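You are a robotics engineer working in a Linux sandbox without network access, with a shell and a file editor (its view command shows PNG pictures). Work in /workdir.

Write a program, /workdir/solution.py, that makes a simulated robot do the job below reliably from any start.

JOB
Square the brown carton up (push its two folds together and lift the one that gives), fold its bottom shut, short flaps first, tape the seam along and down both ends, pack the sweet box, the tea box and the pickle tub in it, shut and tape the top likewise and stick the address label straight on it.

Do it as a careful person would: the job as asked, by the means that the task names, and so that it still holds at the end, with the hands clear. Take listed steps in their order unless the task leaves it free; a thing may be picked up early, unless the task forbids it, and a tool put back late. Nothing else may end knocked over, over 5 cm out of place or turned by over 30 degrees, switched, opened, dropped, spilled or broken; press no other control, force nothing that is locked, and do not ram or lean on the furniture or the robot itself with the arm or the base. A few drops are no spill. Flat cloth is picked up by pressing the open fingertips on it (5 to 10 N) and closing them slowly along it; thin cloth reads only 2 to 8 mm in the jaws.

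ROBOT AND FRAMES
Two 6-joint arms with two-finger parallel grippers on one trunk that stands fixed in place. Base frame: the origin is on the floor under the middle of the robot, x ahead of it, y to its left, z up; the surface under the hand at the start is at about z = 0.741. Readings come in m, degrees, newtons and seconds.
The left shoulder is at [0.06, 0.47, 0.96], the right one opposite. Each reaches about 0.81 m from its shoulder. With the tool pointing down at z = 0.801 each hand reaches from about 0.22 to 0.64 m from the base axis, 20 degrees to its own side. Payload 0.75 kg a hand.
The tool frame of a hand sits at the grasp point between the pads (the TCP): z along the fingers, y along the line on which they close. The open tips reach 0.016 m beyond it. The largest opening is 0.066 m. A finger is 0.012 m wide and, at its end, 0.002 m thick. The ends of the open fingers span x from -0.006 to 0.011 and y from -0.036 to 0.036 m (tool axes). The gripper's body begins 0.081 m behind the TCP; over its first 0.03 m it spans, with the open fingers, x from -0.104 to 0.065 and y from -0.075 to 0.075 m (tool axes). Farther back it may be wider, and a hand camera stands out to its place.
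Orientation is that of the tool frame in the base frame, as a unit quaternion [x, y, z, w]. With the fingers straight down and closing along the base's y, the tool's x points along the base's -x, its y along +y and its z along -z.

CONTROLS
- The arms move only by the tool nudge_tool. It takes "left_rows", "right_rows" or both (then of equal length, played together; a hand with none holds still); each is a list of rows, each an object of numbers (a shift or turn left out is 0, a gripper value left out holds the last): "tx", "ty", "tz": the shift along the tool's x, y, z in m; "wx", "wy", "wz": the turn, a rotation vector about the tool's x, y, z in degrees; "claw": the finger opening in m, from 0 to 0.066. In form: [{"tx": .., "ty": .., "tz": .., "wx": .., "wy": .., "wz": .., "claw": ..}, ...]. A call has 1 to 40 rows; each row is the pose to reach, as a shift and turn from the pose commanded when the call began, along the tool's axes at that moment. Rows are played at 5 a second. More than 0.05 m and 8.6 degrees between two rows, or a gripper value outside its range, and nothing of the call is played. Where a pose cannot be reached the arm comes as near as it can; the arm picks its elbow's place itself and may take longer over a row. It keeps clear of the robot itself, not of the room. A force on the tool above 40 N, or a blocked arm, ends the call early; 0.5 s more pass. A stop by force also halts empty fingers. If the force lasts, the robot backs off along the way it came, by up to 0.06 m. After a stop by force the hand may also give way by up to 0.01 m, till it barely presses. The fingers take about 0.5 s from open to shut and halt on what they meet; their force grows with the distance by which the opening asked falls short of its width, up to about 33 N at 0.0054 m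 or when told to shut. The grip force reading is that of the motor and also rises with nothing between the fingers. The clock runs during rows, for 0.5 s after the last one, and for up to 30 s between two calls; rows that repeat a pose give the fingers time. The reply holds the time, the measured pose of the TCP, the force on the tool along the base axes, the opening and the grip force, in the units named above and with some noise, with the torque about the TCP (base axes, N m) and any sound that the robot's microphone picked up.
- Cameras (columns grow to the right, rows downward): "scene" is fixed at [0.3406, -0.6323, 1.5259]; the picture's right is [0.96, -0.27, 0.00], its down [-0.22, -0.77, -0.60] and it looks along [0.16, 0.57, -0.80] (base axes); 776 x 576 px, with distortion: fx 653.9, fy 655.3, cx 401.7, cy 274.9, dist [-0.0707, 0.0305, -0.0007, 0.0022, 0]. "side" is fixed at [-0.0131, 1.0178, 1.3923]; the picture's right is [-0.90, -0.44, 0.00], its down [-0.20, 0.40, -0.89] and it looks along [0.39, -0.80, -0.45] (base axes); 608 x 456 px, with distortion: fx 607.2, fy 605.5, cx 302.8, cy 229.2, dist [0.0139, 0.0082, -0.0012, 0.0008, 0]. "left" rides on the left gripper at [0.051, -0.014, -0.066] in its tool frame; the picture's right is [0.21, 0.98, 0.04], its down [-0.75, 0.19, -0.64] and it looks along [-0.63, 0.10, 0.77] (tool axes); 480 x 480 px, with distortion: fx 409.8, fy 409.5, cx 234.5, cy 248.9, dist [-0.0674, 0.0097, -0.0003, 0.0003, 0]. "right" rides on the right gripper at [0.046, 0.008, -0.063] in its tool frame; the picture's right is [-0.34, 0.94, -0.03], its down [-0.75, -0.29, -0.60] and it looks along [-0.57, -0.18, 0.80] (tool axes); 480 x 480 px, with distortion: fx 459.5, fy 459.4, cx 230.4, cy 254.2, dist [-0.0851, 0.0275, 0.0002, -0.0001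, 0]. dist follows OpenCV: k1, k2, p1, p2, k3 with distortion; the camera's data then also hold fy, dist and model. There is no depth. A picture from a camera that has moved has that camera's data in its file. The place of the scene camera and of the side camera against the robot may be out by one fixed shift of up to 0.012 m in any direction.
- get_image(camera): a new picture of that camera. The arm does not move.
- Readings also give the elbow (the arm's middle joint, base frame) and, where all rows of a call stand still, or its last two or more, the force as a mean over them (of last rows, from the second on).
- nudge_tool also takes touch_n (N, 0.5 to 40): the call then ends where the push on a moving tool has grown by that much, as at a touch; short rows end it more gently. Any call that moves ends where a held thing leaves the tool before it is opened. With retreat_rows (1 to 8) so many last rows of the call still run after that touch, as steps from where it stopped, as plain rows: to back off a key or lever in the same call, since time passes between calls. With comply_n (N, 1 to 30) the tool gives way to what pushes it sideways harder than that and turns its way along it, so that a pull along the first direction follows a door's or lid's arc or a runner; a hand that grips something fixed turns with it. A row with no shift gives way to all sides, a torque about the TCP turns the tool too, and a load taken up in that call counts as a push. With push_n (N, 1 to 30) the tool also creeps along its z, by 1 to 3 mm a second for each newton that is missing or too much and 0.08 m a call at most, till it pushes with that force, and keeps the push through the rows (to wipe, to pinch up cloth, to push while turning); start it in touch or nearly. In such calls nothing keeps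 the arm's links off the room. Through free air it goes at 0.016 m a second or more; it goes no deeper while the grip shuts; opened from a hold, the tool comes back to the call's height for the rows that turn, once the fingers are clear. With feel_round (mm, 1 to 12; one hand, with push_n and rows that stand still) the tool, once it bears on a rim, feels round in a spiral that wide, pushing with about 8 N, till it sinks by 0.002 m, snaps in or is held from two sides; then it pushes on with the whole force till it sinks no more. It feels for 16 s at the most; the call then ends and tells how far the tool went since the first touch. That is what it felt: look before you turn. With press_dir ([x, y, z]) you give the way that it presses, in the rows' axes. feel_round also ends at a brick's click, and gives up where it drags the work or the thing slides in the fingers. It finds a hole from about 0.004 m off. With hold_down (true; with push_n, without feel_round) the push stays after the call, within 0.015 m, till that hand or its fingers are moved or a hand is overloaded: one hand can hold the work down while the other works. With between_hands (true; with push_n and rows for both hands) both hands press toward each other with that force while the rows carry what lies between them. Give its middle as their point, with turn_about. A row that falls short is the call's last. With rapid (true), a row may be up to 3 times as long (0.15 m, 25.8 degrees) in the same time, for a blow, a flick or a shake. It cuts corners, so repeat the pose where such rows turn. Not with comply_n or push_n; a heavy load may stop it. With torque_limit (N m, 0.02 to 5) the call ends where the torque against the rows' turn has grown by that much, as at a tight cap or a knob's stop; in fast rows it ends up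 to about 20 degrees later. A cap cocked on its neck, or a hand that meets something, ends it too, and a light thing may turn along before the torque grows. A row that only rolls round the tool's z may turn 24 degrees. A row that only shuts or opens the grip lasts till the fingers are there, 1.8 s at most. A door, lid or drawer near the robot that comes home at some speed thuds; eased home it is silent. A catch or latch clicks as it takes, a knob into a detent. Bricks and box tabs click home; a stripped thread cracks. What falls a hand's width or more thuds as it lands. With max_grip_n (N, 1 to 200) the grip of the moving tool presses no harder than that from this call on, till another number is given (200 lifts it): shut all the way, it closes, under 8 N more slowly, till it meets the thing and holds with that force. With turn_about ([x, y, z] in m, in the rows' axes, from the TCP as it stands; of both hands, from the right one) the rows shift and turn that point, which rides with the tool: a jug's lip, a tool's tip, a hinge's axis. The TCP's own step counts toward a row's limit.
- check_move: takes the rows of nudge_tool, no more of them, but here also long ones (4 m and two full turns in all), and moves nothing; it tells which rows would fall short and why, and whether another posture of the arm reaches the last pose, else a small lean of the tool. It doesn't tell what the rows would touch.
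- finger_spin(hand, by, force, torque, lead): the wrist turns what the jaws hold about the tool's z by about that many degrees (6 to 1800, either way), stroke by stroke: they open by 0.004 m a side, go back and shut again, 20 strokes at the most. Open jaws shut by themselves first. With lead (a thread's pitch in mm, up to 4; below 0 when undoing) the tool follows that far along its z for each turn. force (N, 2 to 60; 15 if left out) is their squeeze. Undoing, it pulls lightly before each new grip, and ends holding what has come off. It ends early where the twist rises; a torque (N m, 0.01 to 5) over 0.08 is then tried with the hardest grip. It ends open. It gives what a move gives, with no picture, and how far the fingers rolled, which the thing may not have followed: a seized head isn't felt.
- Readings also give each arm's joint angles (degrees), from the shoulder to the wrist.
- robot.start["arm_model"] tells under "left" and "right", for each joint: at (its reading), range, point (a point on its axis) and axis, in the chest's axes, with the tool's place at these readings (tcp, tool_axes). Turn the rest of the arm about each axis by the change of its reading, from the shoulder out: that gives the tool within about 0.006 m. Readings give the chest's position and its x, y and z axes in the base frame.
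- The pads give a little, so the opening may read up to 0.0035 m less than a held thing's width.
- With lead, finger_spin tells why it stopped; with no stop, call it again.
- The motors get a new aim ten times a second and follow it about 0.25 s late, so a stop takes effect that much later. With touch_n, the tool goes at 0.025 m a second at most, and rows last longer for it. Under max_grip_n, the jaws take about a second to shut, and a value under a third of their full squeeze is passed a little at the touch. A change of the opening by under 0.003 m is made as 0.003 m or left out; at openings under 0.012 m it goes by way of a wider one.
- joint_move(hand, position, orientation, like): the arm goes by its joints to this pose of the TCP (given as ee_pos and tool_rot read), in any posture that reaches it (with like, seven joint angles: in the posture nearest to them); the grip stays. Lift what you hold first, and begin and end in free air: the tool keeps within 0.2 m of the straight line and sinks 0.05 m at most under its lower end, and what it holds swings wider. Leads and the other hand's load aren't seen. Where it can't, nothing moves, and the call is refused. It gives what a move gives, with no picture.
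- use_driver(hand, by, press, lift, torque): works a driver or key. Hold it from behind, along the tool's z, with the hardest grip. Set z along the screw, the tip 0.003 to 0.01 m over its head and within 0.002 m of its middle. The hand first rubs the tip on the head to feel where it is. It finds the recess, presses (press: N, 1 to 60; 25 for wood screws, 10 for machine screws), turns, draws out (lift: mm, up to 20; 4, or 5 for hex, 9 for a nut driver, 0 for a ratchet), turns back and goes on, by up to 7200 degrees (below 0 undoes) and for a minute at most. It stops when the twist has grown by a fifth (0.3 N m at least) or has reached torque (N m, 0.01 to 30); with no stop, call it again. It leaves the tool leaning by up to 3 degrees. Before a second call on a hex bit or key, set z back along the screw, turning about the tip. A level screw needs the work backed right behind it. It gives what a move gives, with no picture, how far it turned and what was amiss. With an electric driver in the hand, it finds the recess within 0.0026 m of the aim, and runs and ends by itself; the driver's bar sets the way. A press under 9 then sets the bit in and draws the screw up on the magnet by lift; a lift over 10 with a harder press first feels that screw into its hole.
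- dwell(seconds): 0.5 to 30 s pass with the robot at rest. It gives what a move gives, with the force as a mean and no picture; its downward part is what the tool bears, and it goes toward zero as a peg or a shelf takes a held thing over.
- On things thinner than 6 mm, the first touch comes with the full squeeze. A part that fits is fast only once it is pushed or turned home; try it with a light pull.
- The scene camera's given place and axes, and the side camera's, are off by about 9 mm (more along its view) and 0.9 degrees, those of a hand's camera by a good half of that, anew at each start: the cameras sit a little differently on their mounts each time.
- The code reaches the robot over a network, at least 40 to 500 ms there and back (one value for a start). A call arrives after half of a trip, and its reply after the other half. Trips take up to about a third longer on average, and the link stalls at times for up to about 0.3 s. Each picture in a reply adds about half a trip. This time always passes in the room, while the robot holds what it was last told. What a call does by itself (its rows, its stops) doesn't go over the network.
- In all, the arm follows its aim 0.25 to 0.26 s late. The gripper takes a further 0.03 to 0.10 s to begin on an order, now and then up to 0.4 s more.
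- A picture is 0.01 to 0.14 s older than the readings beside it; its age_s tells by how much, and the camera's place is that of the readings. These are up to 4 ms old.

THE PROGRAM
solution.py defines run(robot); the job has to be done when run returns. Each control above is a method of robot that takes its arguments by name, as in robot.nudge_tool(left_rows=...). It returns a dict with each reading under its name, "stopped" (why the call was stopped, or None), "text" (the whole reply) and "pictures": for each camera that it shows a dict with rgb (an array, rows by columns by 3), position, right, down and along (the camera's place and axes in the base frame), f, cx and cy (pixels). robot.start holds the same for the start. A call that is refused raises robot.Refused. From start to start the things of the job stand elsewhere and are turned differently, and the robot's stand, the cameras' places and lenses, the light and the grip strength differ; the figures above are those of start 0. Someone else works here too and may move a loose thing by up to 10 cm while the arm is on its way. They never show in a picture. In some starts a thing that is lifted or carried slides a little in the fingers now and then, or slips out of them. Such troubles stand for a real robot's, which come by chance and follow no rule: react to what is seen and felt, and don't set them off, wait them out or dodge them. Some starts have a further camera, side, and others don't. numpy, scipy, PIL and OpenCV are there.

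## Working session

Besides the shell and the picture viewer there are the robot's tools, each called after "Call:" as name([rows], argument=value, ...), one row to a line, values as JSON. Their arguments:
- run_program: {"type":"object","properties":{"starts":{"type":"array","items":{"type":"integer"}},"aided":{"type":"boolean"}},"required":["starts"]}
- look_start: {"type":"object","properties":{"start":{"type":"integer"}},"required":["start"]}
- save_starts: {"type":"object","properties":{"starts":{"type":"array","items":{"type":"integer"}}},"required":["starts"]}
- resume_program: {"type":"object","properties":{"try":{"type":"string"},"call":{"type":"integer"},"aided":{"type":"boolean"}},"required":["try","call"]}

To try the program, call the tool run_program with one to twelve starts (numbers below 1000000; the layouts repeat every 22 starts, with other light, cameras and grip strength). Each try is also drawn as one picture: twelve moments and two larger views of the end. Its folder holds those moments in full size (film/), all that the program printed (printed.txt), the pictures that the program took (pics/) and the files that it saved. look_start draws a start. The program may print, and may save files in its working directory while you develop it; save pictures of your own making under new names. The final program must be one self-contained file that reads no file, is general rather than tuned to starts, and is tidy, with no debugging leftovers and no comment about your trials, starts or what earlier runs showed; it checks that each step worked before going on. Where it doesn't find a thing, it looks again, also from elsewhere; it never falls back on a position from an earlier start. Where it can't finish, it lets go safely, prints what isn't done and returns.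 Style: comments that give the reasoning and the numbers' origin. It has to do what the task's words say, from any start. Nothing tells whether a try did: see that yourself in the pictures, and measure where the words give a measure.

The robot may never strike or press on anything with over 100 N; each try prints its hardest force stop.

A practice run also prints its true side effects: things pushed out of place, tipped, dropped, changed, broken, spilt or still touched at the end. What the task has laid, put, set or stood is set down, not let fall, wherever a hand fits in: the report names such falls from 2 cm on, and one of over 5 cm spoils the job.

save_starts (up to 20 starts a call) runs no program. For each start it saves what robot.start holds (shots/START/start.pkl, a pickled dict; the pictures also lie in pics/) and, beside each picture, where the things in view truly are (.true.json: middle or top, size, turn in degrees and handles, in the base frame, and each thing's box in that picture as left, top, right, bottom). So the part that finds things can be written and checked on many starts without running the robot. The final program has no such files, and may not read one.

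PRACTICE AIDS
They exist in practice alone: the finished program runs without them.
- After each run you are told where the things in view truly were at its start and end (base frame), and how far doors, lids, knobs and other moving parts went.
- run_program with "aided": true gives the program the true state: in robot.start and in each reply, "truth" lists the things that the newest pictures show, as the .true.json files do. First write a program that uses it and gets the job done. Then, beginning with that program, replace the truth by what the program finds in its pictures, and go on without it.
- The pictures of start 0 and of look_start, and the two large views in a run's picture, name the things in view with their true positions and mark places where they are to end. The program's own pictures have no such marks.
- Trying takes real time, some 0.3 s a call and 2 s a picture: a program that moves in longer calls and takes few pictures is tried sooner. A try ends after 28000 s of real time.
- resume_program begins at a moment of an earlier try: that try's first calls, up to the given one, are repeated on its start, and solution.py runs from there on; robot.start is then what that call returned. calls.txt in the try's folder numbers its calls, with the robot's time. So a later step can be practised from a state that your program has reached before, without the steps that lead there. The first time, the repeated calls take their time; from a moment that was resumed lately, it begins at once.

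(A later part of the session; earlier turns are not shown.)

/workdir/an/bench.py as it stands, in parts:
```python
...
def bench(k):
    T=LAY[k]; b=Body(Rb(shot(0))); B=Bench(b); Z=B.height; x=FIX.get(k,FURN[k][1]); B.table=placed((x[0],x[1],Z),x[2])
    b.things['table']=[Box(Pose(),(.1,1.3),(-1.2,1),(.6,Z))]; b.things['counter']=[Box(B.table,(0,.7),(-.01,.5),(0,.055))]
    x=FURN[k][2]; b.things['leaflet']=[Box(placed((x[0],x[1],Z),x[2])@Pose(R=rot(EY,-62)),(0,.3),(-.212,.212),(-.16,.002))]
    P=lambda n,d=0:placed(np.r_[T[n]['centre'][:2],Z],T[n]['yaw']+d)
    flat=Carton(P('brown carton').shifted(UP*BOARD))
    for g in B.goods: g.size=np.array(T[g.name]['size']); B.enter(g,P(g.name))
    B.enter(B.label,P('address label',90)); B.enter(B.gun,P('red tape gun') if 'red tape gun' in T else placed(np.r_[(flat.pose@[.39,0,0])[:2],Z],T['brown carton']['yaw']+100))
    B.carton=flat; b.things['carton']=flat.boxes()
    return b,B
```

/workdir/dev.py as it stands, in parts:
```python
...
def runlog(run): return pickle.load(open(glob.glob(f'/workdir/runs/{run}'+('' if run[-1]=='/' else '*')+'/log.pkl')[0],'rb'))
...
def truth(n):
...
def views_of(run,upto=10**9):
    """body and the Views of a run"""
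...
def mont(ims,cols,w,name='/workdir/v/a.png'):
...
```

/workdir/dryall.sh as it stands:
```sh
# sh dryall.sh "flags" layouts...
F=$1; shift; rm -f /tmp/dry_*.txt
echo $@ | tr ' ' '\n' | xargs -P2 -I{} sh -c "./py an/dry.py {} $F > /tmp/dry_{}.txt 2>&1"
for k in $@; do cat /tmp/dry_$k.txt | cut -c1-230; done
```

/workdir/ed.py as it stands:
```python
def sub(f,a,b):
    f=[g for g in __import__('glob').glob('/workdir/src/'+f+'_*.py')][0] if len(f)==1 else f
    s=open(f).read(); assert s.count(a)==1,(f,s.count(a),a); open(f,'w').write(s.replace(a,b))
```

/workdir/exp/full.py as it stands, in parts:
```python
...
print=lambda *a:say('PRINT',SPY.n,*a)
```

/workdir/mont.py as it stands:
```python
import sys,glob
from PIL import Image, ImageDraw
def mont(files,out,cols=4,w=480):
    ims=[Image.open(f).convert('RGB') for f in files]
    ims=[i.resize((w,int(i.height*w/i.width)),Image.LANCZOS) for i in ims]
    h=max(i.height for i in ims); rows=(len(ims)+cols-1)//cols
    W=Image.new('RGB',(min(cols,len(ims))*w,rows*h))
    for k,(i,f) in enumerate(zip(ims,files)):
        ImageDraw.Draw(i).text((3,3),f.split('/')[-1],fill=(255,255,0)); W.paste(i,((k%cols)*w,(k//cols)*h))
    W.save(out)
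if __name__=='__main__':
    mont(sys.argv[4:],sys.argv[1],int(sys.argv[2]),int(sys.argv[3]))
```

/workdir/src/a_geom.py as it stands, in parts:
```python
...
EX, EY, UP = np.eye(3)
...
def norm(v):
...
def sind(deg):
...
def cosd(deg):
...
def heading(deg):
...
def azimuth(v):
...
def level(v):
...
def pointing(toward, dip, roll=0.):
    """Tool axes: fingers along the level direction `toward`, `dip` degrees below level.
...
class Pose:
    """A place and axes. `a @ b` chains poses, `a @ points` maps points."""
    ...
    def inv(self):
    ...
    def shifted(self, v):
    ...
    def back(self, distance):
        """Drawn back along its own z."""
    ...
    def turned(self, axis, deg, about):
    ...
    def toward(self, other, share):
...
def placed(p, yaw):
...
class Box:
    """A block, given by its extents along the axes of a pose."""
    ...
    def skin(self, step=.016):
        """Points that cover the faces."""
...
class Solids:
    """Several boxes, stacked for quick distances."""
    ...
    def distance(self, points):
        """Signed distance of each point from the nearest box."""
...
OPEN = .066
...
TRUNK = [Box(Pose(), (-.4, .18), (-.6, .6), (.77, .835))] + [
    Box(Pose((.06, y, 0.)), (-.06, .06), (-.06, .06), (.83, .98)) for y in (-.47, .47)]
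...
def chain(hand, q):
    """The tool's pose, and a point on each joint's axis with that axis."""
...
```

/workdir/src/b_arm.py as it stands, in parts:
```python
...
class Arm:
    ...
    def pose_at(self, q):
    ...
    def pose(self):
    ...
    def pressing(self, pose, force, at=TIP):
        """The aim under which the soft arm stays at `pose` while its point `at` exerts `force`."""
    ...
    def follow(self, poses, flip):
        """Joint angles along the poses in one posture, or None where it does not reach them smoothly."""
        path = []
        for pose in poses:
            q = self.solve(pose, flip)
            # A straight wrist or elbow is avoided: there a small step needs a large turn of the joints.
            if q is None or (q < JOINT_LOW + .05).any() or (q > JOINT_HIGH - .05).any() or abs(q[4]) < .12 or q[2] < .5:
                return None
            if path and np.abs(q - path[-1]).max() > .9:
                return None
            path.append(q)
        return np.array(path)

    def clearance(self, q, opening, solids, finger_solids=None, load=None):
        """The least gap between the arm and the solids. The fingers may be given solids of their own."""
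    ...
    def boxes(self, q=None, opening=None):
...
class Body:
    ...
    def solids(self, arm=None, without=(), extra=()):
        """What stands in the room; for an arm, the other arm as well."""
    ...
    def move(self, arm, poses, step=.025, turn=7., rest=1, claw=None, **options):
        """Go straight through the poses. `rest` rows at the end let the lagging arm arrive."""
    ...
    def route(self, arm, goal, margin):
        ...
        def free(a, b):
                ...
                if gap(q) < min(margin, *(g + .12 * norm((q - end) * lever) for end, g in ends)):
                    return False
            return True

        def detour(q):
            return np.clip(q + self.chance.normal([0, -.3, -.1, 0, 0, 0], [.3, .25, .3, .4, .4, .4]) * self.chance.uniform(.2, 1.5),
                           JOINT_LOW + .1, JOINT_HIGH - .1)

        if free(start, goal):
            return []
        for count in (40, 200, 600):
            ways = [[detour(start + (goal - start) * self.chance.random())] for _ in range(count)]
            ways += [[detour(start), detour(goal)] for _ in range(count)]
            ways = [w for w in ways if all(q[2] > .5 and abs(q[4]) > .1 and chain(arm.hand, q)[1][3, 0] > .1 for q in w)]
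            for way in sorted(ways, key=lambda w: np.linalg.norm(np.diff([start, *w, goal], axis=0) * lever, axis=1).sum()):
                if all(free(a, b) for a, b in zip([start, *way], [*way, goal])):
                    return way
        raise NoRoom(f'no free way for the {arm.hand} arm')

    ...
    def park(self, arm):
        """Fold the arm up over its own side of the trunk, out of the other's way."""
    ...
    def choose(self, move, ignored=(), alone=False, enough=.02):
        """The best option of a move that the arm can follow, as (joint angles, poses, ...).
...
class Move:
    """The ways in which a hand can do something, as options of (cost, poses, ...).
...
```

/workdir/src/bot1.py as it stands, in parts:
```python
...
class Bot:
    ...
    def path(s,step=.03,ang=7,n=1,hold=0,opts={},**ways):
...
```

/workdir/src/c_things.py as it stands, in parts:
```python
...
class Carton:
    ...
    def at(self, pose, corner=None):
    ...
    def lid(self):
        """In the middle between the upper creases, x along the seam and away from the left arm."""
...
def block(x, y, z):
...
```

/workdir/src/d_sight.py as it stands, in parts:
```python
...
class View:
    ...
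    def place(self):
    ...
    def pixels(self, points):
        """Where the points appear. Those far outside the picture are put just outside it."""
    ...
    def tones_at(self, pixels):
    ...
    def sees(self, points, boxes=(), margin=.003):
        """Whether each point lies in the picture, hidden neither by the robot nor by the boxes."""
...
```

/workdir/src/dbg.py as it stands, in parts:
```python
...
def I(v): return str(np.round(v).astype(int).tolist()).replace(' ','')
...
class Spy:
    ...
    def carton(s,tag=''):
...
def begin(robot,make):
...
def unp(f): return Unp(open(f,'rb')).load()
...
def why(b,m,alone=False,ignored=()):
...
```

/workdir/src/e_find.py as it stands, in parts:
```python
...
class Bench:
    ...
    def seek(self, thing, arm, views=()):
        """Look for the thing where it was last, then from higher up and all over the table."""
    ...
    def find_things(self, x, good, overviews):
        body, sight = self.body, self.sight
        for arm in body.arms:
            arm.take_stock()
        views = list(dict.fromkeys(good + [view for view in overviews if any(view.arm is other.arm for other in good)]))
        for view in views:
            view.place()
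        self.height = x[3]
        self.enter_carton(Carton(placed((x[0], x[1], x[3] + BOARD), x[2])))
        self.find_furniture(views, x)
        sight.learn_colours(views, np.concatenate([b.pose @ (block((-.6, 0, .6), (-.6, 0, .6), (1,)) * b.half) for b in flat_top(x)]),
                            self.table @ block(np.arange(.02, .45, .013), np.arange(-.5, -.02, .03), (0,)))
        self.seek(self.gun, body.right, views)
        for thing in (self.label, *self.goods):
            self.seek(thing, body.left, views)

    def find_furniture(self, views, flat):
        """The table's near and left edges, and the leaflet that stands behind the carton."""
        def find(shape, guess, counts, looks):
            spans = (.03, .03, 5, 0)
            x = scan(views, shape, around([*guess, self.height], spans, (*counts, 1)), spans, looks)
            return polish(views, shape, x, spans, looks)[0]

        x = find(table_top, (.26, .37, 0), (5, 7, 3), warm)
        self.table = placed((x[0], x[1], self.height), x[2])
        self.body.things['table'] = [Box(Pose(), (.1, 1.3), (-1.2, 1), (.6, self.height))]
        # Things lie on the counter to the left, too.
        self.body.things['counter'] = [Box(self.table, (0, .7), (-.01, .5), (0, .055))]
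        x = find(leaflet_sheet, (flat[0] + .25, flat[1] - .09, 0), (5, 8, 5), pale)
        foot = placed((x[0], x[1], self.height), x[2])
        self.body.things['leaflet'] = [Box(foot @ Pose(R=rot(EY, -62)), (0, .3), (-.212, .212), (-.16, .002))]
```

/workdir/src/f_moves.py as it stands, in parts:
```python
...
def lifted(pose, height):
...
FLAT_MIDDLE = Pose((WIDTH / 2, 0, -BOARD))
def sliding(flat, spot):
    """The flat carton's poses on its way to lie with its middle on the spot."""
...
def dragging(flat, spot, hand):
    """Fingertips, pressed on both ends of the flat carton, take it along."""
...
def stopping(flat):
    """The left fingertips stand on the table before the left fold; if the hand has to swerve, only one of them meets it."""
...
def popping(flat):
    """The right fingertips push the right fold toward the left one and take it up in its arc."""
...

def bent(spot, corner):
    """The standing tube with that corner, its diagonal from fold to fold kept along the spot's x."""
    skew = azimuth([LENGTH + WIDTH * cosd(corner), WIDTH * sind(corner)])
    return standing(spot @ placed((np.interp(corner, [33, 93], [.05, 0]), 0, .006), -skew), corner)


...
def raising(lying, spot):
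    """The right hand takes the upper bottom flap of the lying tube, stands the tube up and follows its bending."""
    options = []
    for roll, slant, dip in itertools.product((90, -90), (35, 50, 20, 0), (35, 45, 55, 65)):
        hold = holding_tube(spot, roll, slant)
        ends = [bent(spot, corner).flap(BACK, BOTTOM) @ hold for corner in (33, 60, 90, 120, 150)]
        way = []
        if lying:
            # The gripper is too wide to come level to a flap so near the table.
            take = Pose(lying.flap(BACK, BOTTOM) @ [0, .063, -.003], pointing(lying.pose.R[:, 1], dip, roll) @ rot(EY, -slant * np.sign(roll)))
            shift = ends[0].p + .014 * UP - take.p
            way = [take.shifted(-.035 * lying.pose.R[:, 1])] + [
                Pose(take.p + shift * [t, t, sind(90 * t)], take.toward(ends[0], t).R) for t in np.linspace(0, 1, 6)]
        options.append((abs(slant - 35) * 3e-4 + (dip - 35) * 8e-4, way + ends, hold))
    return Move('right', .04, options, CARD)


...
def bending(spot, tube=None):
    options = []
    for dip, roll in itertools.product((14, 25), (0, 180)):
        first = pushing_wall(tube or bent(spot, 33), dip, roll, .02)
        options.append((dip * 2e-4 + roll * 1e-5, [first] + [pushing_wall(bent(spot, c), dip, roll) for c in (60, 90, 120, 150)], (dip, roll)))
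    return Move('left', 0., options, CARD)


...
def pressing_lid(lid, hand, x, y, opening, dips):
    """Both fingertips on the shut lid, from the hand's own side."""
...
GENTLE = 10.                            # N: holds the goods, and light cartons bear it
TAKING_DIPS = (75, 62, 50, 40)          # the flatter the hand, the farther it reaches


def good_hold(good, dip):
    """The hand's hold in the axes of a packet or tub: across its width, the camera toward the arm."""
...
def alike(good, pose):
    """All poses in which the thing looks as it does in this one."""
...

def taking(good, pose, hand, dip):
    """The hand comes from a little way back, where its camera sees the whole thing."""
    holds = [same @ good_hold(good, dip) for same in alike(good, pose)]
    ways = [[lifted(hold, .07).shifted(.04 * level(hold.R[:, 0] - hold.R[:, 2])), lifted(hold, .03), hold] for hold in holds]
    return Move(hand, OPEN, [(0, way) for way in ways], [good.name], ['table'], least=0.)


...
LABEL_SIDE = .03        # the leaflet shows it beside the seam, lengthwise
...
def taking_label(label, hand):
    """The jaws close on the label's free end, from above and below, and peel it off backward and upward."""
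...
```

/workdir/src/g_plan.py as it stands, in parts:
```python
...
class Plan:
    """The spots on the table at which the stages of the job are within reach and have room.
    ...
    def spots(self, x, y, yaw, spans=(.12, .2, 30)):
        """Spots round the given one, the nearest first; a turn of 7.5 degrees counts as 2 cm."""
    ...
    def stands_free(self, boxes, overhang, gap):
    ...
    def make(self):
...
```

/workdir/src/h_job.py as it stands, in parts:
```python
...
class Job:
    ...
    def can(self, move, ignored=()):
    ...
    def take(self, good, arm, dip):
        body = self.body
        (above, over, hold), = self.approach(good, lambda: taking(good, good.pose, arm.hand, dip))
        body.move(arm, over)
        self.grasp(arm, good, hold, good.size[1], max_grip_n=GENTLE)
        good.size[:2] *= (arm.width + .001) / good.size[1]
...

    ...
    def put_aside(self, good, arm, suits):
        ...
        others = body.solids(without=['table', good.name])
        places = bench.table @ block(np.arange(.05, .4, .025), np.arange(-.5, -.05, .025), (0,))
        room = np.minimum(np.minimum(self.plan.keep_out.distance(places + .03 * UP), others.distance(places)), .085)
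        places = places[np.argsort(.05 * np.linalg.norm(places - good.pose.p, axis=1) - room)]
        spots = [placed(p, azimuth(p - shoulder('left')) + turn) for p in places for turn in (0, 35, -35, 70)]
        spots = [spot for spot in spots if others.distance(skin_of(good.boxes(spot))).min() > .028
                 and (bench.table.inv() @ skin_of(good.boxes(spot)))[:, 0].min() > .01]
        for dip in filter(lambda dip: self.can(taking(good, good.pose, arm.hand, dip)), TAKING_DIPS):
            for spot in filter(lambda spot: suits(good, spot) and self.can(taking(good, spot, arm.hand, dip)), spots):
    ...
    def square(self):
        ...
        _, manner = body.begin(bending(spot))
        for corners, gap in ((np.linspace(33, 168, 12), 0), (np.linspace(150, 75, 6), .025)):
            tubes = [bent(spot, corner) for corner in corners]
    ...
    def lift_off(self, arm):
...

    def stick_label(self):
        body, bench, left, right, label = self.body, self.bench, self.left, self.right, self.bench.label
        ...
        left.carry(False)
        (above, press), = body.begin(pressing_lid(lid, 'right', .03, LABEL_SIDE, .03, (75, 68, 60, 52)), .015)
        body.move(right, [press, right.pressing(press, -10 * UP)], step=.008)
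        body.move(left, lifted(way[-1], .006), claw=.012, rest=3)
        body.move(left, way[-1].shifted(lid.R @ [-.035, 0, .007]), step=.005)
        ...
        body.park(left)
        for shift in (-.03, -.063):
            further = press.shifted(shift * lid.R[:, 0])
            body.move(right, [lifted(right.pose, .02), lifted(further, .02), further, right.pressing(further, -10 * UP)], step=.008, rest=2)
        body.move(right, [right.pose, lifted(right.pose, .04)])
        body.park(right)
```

View /workdir/v/a.png

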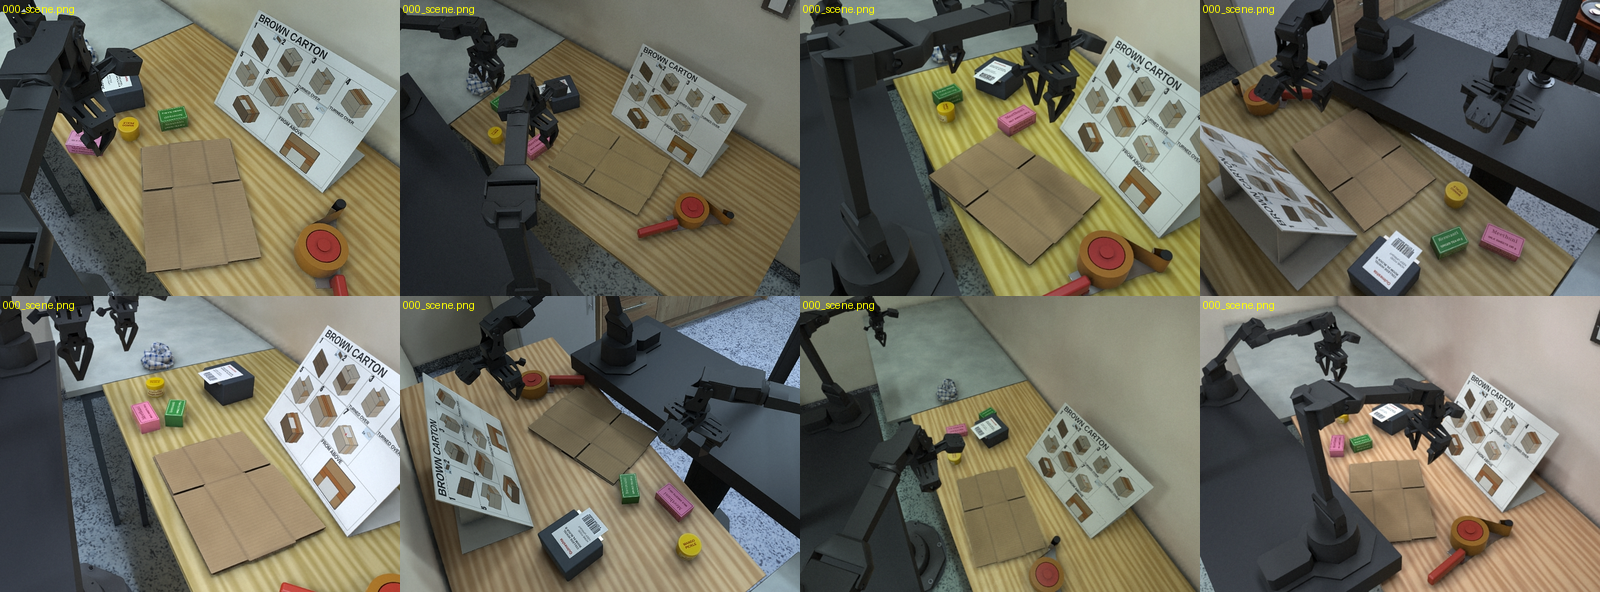

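```bash
cd /workdir && cat > /tmp/a.py <<'E'
from dev import *
from an.bench import bench
import collections
names=collections.Counter()
for k in range(60):
    b,B=bench(k%22); T=truth(k); z=T['brown carton']['centre'][2]-.002
    for n,t in T.items():
        names[n]+=1
        if 'cloth' in n and k<30: print(k,I((B.table.inv()@np.array(t['centre']))[:2]*1e3),round((t['centre'][2]-z)*1e3),t.get('size'))
print([n for n in names if not n.startswith('brown')])
E
./py /tmp/a.py;  ./py mont.py v/a.png 3 480 runs/060_start16/p/00[2-5]_left.png runs/060_start5/p/00[2-5]_left.png runs/060_start13/p/00[2-5]_left.png
```

```text
1 [159,81] 19 None
5 [229,83] 19 None
9 [220,84] 19 None
10 [218,83] 19 None
12 [228,131] 19 None
17 [225,82] 18 None
['sweet box', 'tea box', 'pickle tub', 'address label', 'label feeder', 'roti cloth', 'leaflet', 'red tape gun']
```

View /workdir/v/a.png

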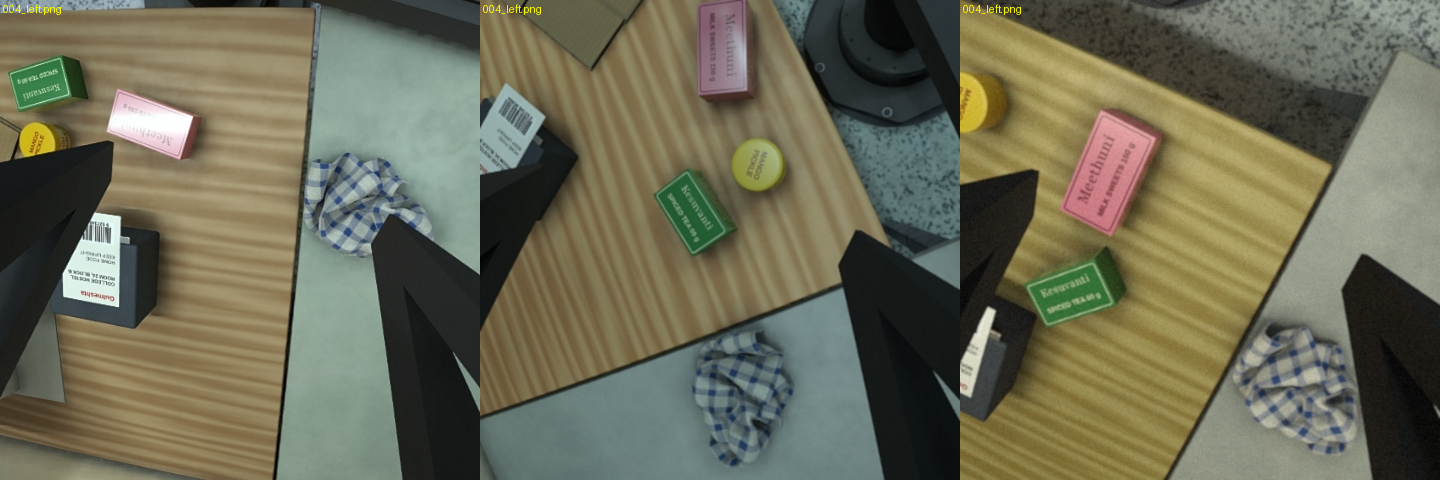

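```bash
cd /workdir; cat > /tmp/e.py <<'E'
from ed import sub
sub('e','''        for thing in (self.label, *self.goods):
            self.seek(thing, body.left, views)
''','''        for thing in (self.label, *self.goods):
            self.seek(thing, body.left, views)
        self.find_room(views)

    def find_room(self, views):
        """Note the places where goods can wait: on the table, and on the counter beside it where that is seen to be bare."""
        cell, shape, views = .01, (50, 42), [view for view in views if view.arm]
        for roll in (110, 250):
            with suppress(NoRoom):
                views.append(self.sight.look(self.body.left, self.table @ [.2, .22, 0], .45, 0, 75, roll))
        corner = self.table @ Pose((0, .025, 0))
        grid = corner @ (block(*map(range, shape), (0,)) * cell)
        seen, bare = np.zeros((2, *shape), np.uint8)
        for view in views:
            light = np.where(view.sees(grid, margin=.006), view.tones_at(view.pixels(grid))[:, 0], 0).reshape(shape).astype(np.float32)
            least, most = (limit(light, np.ones((3, 3))) for limit in (cv2.erode, cv2.dilate))
            seen |= least > 0
            bare |= (least > 4.1) & (most - least < .15)
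        clutter = cv2.connectedComponentsWithStats(seen & ~bare)[2][1:, :4] * cell
        self.body.things['counter'] = [Box(corner, (x, x + deep), (y, y + wide), (0, .05)) for y, x, wide, deep in clutter]
        self.places = np.concatenate([self.table @ block(np.arange(.05, .4, .025), np.arange(-.5, -.05, .025), (0,)),
                                      grid[cv2.erode(bare, np.ones((13, 13)), borderValue=0).ravel() > 0][::5]])
''')
sub('h','''        places = bench.table @ block(np.arange(.05, .4, .025), np.arange(-.5, -.05, .025), (0,))
        room = np.minimum(np.minimum(self.plan.keep_out.distance(places + .03 * UP), others.distance(places)), .085)
        places = places[np.argsort(.05 * np.linalg.norm(places - good.pose.p, axis=1) - room)]
''','''        room = np.minimum(np.minimum(self.plan.keep_out.distance(bench.places + .03 * UP), others.distance(bench.places)), .085)
        places = bench.places[np.argsort(.05 * np.linalg.norm(bench.places - good.pose.p, axis=1) - room)]
''')
sub('an/bench.py',"b.things['counter']=[Box(B.table,(0,.7),(-.01,.5),(0,.055))]","b.things['counter']=[Box(B.table,(.15,.29),(.025,.17),(0,.05))]; B.places=B.table@np.concatenate([block(np.arange(.05, .4, .025), np.arange(-.5, -.05, .025), (0,)),block(np.arange(.06,.43,.02),np.arange(.09,.38,.025),(0,))])")
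E
./py /tmp/e.py; cat > /tmp/a.py <<'E'
from dev import *
ims=[]
for r in('060_start1/','060_start3/','060_start5/','060_start13/','060_start14/','060_start16/'):
    L={e['n']:e for e in runlog(r)}; job=unp(f'runs/{r}ck_s1.pkl')[2]; B=job.bench; b0,V=views_of(r,50); views=[]
    for v in V:
        if v.arm is b0.left: v.arm=job.left; v.place(); views.append(v)
    def look(*a): raise NoRoom
    B.sight.look=look; B.find_room(views); v=views[0]; im=v.rgb.copy()
    for p in v.pixels(B.places): cv2.circle(im,tuple(p.astype(int)),2,(0,0,255),-1)
    for bx in job.body.things['counter']:
        for p in v.pixels(bx.skin(.02)): cv2.circle(im,tuple(p.astype(int)),1,(255,0,0),-1)
    ims.append(im); print(len(job.body.things['counter']))
mont(ims,3,400)
E
./py /tmp/a.py; sh dryall.sh "" 4 6 7 9 11 12 19 20
```

```text
1
2
1
1
1
1
4 OK 0 0 81 54 68 14 79 96 48 28 32 32 29 16 91 93 56 5 | t=823 n=373 cpu=34
6 OK 0 0 81 33 71 17 82 97 47 28 32 29 29 15 88 98 54 5 | t=806 n=365 cpu=14
WHY no free way for the left arm
WHY left opt1 f1 gap 0.006 to carton at 3/4 p=[430,59,859]
7 FAIL 16 sticking the label on NoRoom('no free way for the left arm') stick_label ["way, swerve, roll = body.begin(taking_label(label, 'left'), .02)"]
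9 OK 0 0 50 30 66 19 82 94 50 28 32 29 32 16 86 95 56 5 | t=769 n=346 cpu=26
11 FAIL 16 sticking the label on Failed('pressing out of reach') stick_label ['body.move(right, [lifted(right.pose, .02), lifted(further, .02), further, right.pressing(further, -10 * UP)], ']
WHY the left arm finds no room for its move
WHY left opt1 f1 reach 2/4 p=[680,256,806] q=None
12 FAIL 11 packing the tea box NoRoom('the left arm finds no room for its move') pack>persist>put_in>take>approach ['way, *rest = self.body.begin(move())']
19 OK 0 0 47 52 66 19 82 97 47 28 32 32 32 15 86 98 54 5 | t=792 n=357 cpu=17
20 OK 0 0 81 56 68 19 82 97 47 26 32 29 29 15 86 99 59 5 | t=831 n=375 cpu=21
```

View /workdir/v/a.png

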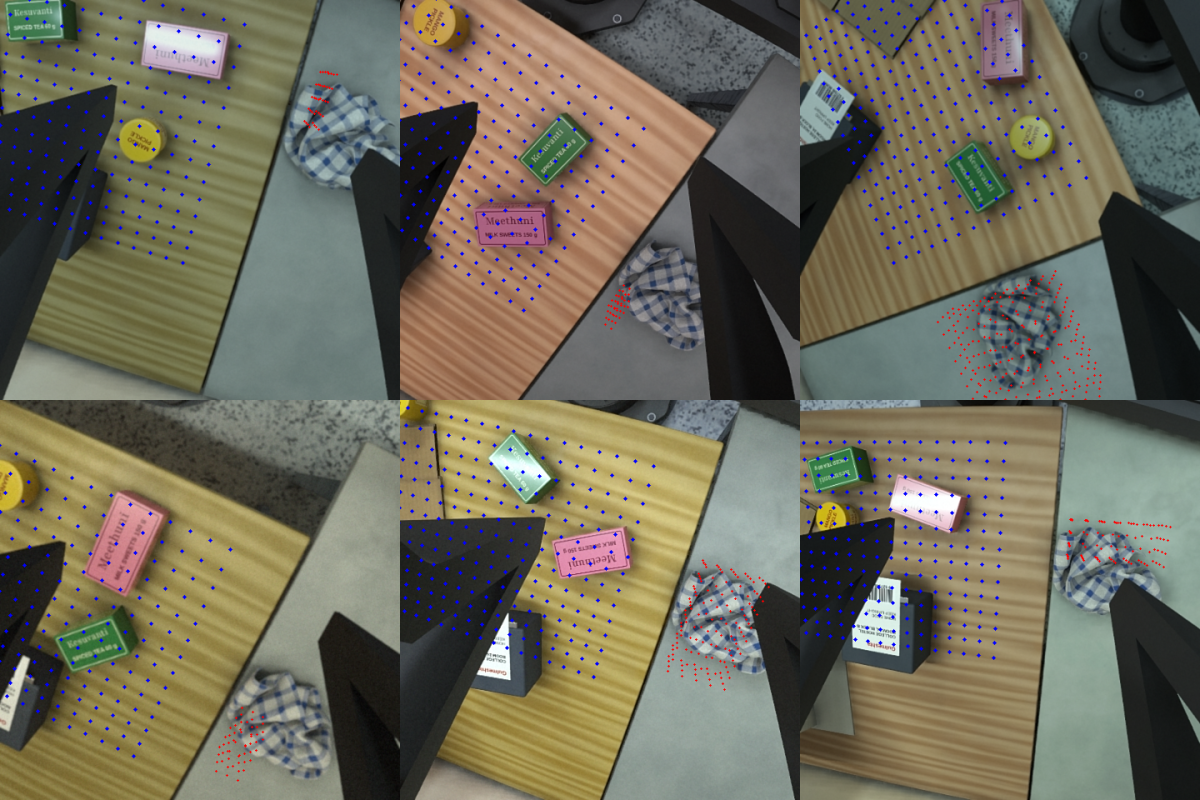

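```bash
cd /workdir && cat > /tmp/e.py <<'E'
from ed import sub
sub('e','''        for roll in (110, 250):
            with suppress(NoRoom):
                views.append(self.sight.look(self.body.left, self.table @ [.2, .22, 0], .45, 0, 75, roll))''','''        for target, roll in (((.22, .12, 0), 180), ((.1, .25, 0), 110), ((.28, .28, 0), 250)):
            with suppress(NoRoom):
                views.append(self.sight.look(self.body.left, self.table @ target, .45, 0, 75, roll))''')
sub('e',"view.sees(grid, margin=.006)","view.sees(grid, margin=0)")
E
./py /tmp/e.py; cat > /tmp/a.py <<'E'
from dev import *
from an.bench import bench
b,B=bench(12); g=B.goods[1]
for dip in(70,66,62,58,54,50,45,40): why(b,taking(g,g.pose,'left',dip),True)
b,B=bench(8); P=Plan(B)
try: P.make()
except Failed: pass
print({n:I([*s.p[:2]*1e3,azimuth(s.R[:,0])]) for n,s in vars(P).items() if isinstance(s,Pose)})
flat=B.carton; here=flat.pose@FLAT_MIDDLE; print(I(here.p*1e3),azimuth(here.R[:,0]),I(B.table.p*1e3))
for spot in [here]+[placed((x,y,B.height),yaw) for x,y,yaw in((.36,-.16,-90),(.34,-.1,-95),(.36,-.2,-80),(.35,-.2,-100))]:
    lying=flat.at(spot@FLAT_MIDDLE.inv()); print('spot',I(spot.p*1e3),P.stands_free(lying.boxes(),.07,.002))
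    for m in(popping(lying),stopping(lying),raising(flat.at(lying.pose,20),P.bend),dragging(flat,spot,'left'),dragging(flat,spot,'right')): why(b,m,True,P.loose)
E
./py /tmp/a.py
```

```text
WHY left opt1 f1 reach 2/4 p=[680,256,806] q=[23,68,26,167,-70,-141]
WHY left opt1 f1 gap -0.014 to address label at 3/4 p=[680,256,776]
WHY left opt1 f1 gap -0.015 to address label at 3/4 p=[679,256,776]
WHY left opt1 f1 gap -0.018 to address label at 3/4 p=[679,255,776]
WHY left opt1 f1 gap -0.019 to address label at 3/4 p=[679,255,775]
WHY left opt1 f1 gap -0.019 to address label at 3/4 p=[678,255,775]
WHY left opt1 f1 gap -0.019 to address label at 3/4 p=[678,255,774]
WHY left opt1 f1 gap -0.020 to address label at 3/4 p=[677,255,773]
{'bottom': '[340,-60,-25]', 'bend': '[380,-60,-65]'}
[330,-320,741] -106.0 [272,246,741]
spot [330,-320,741] True
WHY right opt3 f1 gap 0.011 to trunk at 1/9 p=[274,-516,765]
WHY left opt14 f1 gap 0.004 to address label at 1/2 p=[411,-121,753]
WHY right opt8 f0 gap -0.032 to trunk at 0/20 p=[169,-343,801]
WHY left opt16 f0 gap 0.019 to trunk at 1/7 p=[279,-137,765]
WHY right opt25 f0 gap 0.068 to leaflet at 1/7 p=[381,-492,765]
spot [360,-160,741] True
WHY right opt2 f1 gap 0.075 to trunk at 2/9 p=[360,-348,764]
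WHY left opt2 f1 gap 0.047 to trunk at 1/2 p=[384,52,757]
WHY right opt3 f1 gap -0.023 to trunk at 0/18 p=[212,-226,801]
WHY left opt17 f0 gap 0.008 to trunk at 1/7 p=[271,-140,765]
WHY right opt0 f0 gap 0.030 to trunk at 1/11 p=[289,-469,766]
spot [340,-100,741] True
WHY right opt3 f1 gap 0.063 to trunk at 1/9 p=[322,-303,765]
WHY left opt2 f1 gap 0.053 to trunk at 1/2 p=[382,109,757]
WHY right opt10 f0 gap -0.030 to trunk at 0/18 p=[186,-153,801]
WHY left opt17 f0 gap 0.002 to trunk at 9/11 p=[248,66,765]
WHY right opt25 f0 gap 0.063 to leaflet at 9/11 p=[422,-261,765]
spot [360,-200,741] False
WHY right opt2 f1 gap 0.040 to leaflet at 1/9 p=[396,-407,764]
WHY left opt3 f0 gap 0.048 to trunk at 1/2 p=[351,6,760]
WHY right opt3 f1 gap -0.018 to trunk at 0/18 p=[225,-291,801]
WHY left opt15 f0 gap -0.003 to trunk at 3/7 p=[253,-99,766]
WHY right opt0 f0 gap 0.030 to trunk at 1/8 p=[289,-469,766]
spot [350,-200,741] False
WHY right opt3 f1 gap 0.053 to trunk at 1/9 p=[315,-400,765]
WHY left opt8 f1 gap 0.040 to trunk at 1/2 p=[410,6,754]
WHY right opt10 f0 gap -0.030 to trunk at 0/18 p=[192,-239,801]
WHY left opt16 f0 gap 0.018 to trunk at 5/7 p=[280,-23,765]
WHY right opt25 f0 gap 0.053 to leaflet at 5/7 p=[418,-366,765]
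```

```bash
cd /workdir && cat > /tmp/e.py <<'E'
from ed import sub
sub('b','''        if free(start, goal):
            return []
        for count in (40, 200, 600):
            ways = [[detour(start + (goal - start) * self.chance.random())] for _ in range(count)]
            ways += [[detour(start), detour(goal)] for _ in range(count)]
            ways = [w for w in ways if all(q[2] > .5 and abs(q[4]) > .1 and chain(arm.hand, q)[1][3, 0] > .1 for q in w)]
''','''        def way_out(q):
            """The roomiest of some places to which the hand can go straight from q."""
            paths = [arm.follow([arm.pose_at(q).shifted(shift)], q[4] + arm.errors[4] < 0) for shift in self.chance.normal(.04 * UP, .04, (40, 3))]
            return max([q] + [path[0] for path in paths if path is not None and free(q, path[0])], key=gap)

        if free(start, goal):
            return []
        for count in (40, 100, 300, 600):
            first, last = ([way_out(start)], [way_out(goal)]) if count > 40 else ([], [])
            ways = [[]] + [[detour(start + (goal - start) * self.chance.random())] for _ in range(count)]
            ways += [[detour(start), detour(goal)] for _ in range(count)]
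            ways = [first + w + last for w in ways if all(q[2] > .5 and abs(q[4]) > .1 and chain(arm.hand, q)[1][3, 0] > .1 for q in w)]
''')
sub('f',"for corner in (33, 60, 90, 120, 150)]","for corner in (33, 60, 90, 120, 150, OVERBENT)]")
sub('f',"for c in (60, 90, 120, 150)]","for c in (60, 90, 120, 150, OVERBENT)]")
sub('f','''def bent(spot''','''OVERBENT = 168.         # aimed at this corner, the soft arms bend the tube to about 135 degrees; it springs back to 75


def bent(spot''')
sub('h',"np.linspace(33, 168, 12)","np.linspace(33, OVERBENT, 12)")
sub('f','''def taking(good, pose, hand, dip):
    """The hand comes from a little way back, where its camera sees the whole thing."""
    holds = [same @ good_hold(good, dip) for same in alike(good, pose)]
    ways = [[lifted(hold, .07).shifted(.04 * level(hold.R[:, 0] - hold.R[:, 2])), lifted(hold, .03), hold] for hold in holds]
    return Move(hand, OPEN, [(0, way) for way in ways], [good.name], ['table'], least=0.)''','''def taking(good, pose, hand, dip, leans=(0,)):
    """The hand comes from a little way back, where its camera sees the whole thing. It may lean away from a neighbour."""
    options = []
    for same, lean in itertools.product(alike(good, pose), leans):
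        hold = same @ good_hold(good, dip).turned(EX, lean, UP * (good.size[2] - .019))
        options.append((abs(lean) * .002, [lifted(hold, .07).shifted(-.04 * (sind(dip) + cosd(dip)) * same.R[:, 0]), lifted(hold, .035), hold]))
    return Move(hand, OPEN, options, [good.name], ['table'], least=0.)''')
sub('f','''TAKING_DIPS = (75, 62, 50, 40)          # the flatter the hand, the farther it reaches
''','''TAKING_DIPS = (75, 62, 50, 40)          # the flatter the hand, the farther it reaches
LEANS = (0, 10, -10, 18, -18)
''')
sub('h',"lambda: taking(good, good.pose, arm.hand, dip))","lambda: taking(good, good.pose, arm.hand, dip, LEANS))")
sub('h',"self.can(taking(good, good.pose, arm.hand, dip))","self.can(taking(good, good.pose, arm.hand, dip, LEANS))")
sub('f',"(35, 50, 20, 0), (35, 45, 55, 65)","(35, 50, 20, 0, 62), (35, 45, 55, 65)")
sub('h','''        for shift in (-.03, -.063):
            further = press.shifted(shift * lid.R[:, 0])
            body.move(right, [lifted(right.pose, .02), lifted(further, .02), further, right.pressing(further, -10 * UP)], step=.008, rest=2)
        body.move(right, [right.pose, lifted(right.pose, .04)])
        body.park(right)''','''        for x in (0, -.033):
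            body.move(right, [right.pose, lifted(right.pose, .03)])
            self.press_label(x)
        self.lift_off(right)''')
sub('h','''        (above, press), = body.begin(pressing_lid(lid, 'right', .03, LABEL_SIDE, .03, (75, 68, 60, 52)), .015)
        body.move(right, [press, right.pressing(press, -10 * UP)], step=.008)
''','''        self.press_label(.03)
''')
sub('h','''    def stick_label(self):''','''    def press_label(self, x):
        (_, press), = self.body.begin(pressing_lid(self.bench.carton.lid, 'right', x, LABEL_SIDE, .03, (75, 68, 60, 52, 44)), .015)
        self.body.move(self.right, [press, self.right.pressing(press, -10 * UP)], step=.008, rest=2)

    def stick_label(self):''')
sub('b',"or q[2] < .5:\n                return None","or q[2] < .56:\n                return None")
E
./py /tmp/e.py; sh dryall.sh "" 2 7 8 10 11 12
```

```text
2 OK 0 0 78 33 74 16 82 97 48 28 32 32 32 16 86 96 61 5 | t=815 n=369 cpu=13
WHY no free way for the left arm
WHY left opt1 f1 gap 0.006 to carton at 3/4 p=[430,59,859]
7 FAIL 16 sticking the label on NoRoom('no free way for the left arm') stick_label ["way, swerve, roll = body.begin(taking_label(label, 'left'), .02)"]
8 FAIL 1 planning where to work Failed('there is no room on the table to open the carton') prepare ['self.plan.make()']
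WHY the right arm finds no room for its move
WHY right opt0 f1 reach 0/6 p=[675,-533,858] q=None
10 FAIL 7 taping the bottom NoRoom('the right arm finds no room for its move') tape>persist>lay_strip>take_gun>approach ['way, *rest = self.body.begin(move())']
11 OK 0 24 52 57 63 19 79 97 49 28 32 32 32 15 93 98 63 30 | t=865 n=392 cpu=14
12 OK 0 0 71 50 68 19 82 99 48 28 32 32 32 16 86 95 63 5 | t=826 n=376 cpu=25
```

```bash
cd /workdir && cat > /tmp/e.py <<'E'
from ed import sub
sub('b',"or q[2] < .56:\n","or q[2] < .5:\n")
sub('f','''    for dip, roll, x in itertools.product((80, 70, 95, 110, 55), (180, 0), (-.075, -.05)):
        way = [pose.toward(goal, t) @ Pose((x, -.017, .031), pointing(EX, dip, roll)) for t in np.linspace(0, 1, 3)]
        if dip > 60 or not roll:
            options.append((abs(dip - 80) * 2e-4 + x * .1, [lifted(way[0], .06), *way, lifted(way[-1], .05)]))''','''    for dip, roll, x, askew in itertools.product((80, 70, 95, 110, 50), (180, 0), (-.085, -.06), (0, 20, -20)):
        way = [pose.toward(goal, t) @ Pose((x, -.017, .031), pointing(heading(askew * (t == 0)), dip, roll)) for t in (0, .5, 1)]
        if dip > 60 or not roll:
            options.append((abs(dip - 80) * 2e-4 + x * .1 + abs(askew) * 5e-4, [lifted(way[0], .06), *way, lifted(way[-1], .05)]))''')
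E
./py /tmp/e.py; cat > /tmp/a.py <<'E'
from an.dry import *
sys.argv.append('-c')
job=dry(7); b=job.body; arm=b.left; m=taking_label(job.bench.label,'left'); path,way,*r=b.choose(m,alone=True); print(r,I(np.degrees(arm.q)),I(np.degrees(path[0])),I(np.degrees(b.right.q)),b.right.idle)
for q in(arm.q,path[0]): print({n:round(arm.clearance(q,.024,Solids(v)),3) for n,v in {**b.things,'trunk':TRUNK,'other':b.right.boxes()}.items()})
print({n:I([*s.p[:2]*1e3,azimuth(s.R[:,0])]) for n,s in vars(job.plan).items() if isinstance(s,Pose)})
b,B=bench(8); P=Plan(B); P.bend=placed((.38,-.06,B.height),-65); flat=B.carton; n=0
for spot in P.spots(.44,-.16,-72):
    lying=flat.at(spot@FLAT_MIDDLE.inv())
    if P.stands_free(lying.boxes(),.07,.002):
        s=''
        for m in(raising(flat.at(lying.pose,20),P.bend),popping(lying),stopping(lying),dragging(flat,spot,'left'),dragging(flat,spot,'right')):
            try: b.choose(m,P.loose,True,.006); s+='+'
            except NoRoom:
                s+='-'
                if s=='-': break
        n+=1
        if s!='-': print(I([*spot.p[:2]*1e3,azimuth(spot.R[:,0])]),s,P.stands_free([x for p in sliding(flat,spot)[2:] for x in flat.at(p).boxes()],.07,.002),end='; ')
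print(n)
E
./py /tmp/a.py
```

```text
WHY no free way for the left arm
WHY left opt1 f1 gap 0.006 to carton at 3/4 p=[430,59,859]
7 FAIL 16 sticking the label on NoRoom('no free way for the left arm') stick_label ["way, swerve, roll = body.begin(taking_label(label, 'left'), .02)"]
[-60, -90] [24,15,84,40,75,45] [57,46,112,30,-63,-88] [3,21,107,87,66,69] True
{'table': 0.276, 'counter': 0.249, 'leaflet': 0.418, 'address label': 0.207, 'carton': 0.215, 'tape gun': 0.71, 'trunk': 0.082, 'other': 0.384}
{'table': 0.011, 'counter': 0.112, 'leaflet': 0.272, 'address label': 0.01, 'carton': 0.01, 'tape gun': 0.562, 'trunk': 0.038, 'other': 0.317}
{'bottom': '[400,-60,-25]', 'bend': '[360,-100,-72]', 'flat': '[420,-160,-72]', 'top': '[420,-60,-25]', 'fill': '[340,-20,-10]'}
179
```

```bash
cd /workdir && cat > /tmp/e.py <<'E'
from ed import sub
sub('b',"arm.follow([arm.pose_at(q).shifted(shift)], q[4] + arm.errors[4] < 0) for shift in self.chance.normal(.04 * UP, .04, (40, 3))]",
"arm.follow([arm.pose_at(q).back(.03).shifted(shift)], q[4] + arm.errors[4] < 0) for shift in self.chance.normal(.04 * UP, .04, (60, 3))]")
E
./py /tmp/e.py; cat > /tmp/a.py <<'E'
from an.dry import *
b,B=bench(8); P=Plan(B); P.bend=placed((.38,-.06,B.height),-65); flat=B.carton; out=[]
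for y in np.arange(-.36,.21,.04):
  for yaw in range(-135,-30,12):
    for x in np.arange(.5,.3,-.01):
        spot=placed((x,y,B.height),yaw); lying=flat.at(spot@FLAT_MIDDLE.inv())
        if P.stands_free(lying.boxes(),.07,.002):
            m=raising(flat.at(lying.pose,20),P.bend); m.least=-.02
            try:
                path,way,hold=b.choose(m,P.loose,True,.02); S=b.solids(without=P.loose); G=[b.right.clearance(q,.04,S) for q in path]
                out.append((round(min(G),3),int(np.argmin(G)),round(G[1],3),I([x*1e3,y*1e3,yaw])))
            except NoRoom: pass
            break
print(*sorted(out)[::-1][:14],sep='\n')
E
./py /tmp/a.py; sh dryall.sh "" 7 10
```

```text
(-0.014, 0, -0.011, '[380,40,-135]')
(-0.015, 0, -0.006, '[390,40,-111]')
(-0.016, 0, -0.006, '[380,40,-99]')
(-0.016, 0, -0.006, '[380,0,-99]')
(-0.018, 0, -0.008, '[340,-80,-75]')
(-0.018, 0, -0.008, '[340,-40,-75]')
(-0.019, 0, -0.006, '[360,0,-87]')
(-0.019, 0, -0.006, '[360,-40,-87]')
(-0.019, 0, -0.018, '[360,-120,-87]')
WHY no free way for the left arm
WHY left opt1 f1 gap 0.006 to carton at 3/4 p=[430,59,859]
7 FAIL 16 sticking the label on NoRoom('no free way for the left arm') stick_label ["way, swerve, roll = body.begin(taking_label(label, 'left'), .02)"]
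WHY the left arm finds no room for its move
WHY left opt1 f1 reach 1/6 p=[487,5,922] q=[46,31,89,-141,-6,-121]
10 FAIL 16 sticking the label on NoRoom('the left arm finds no room for its move') stick_label ["way, = body.begin(laying_label(lid, 'left', swerve, roll), .015)"]
```

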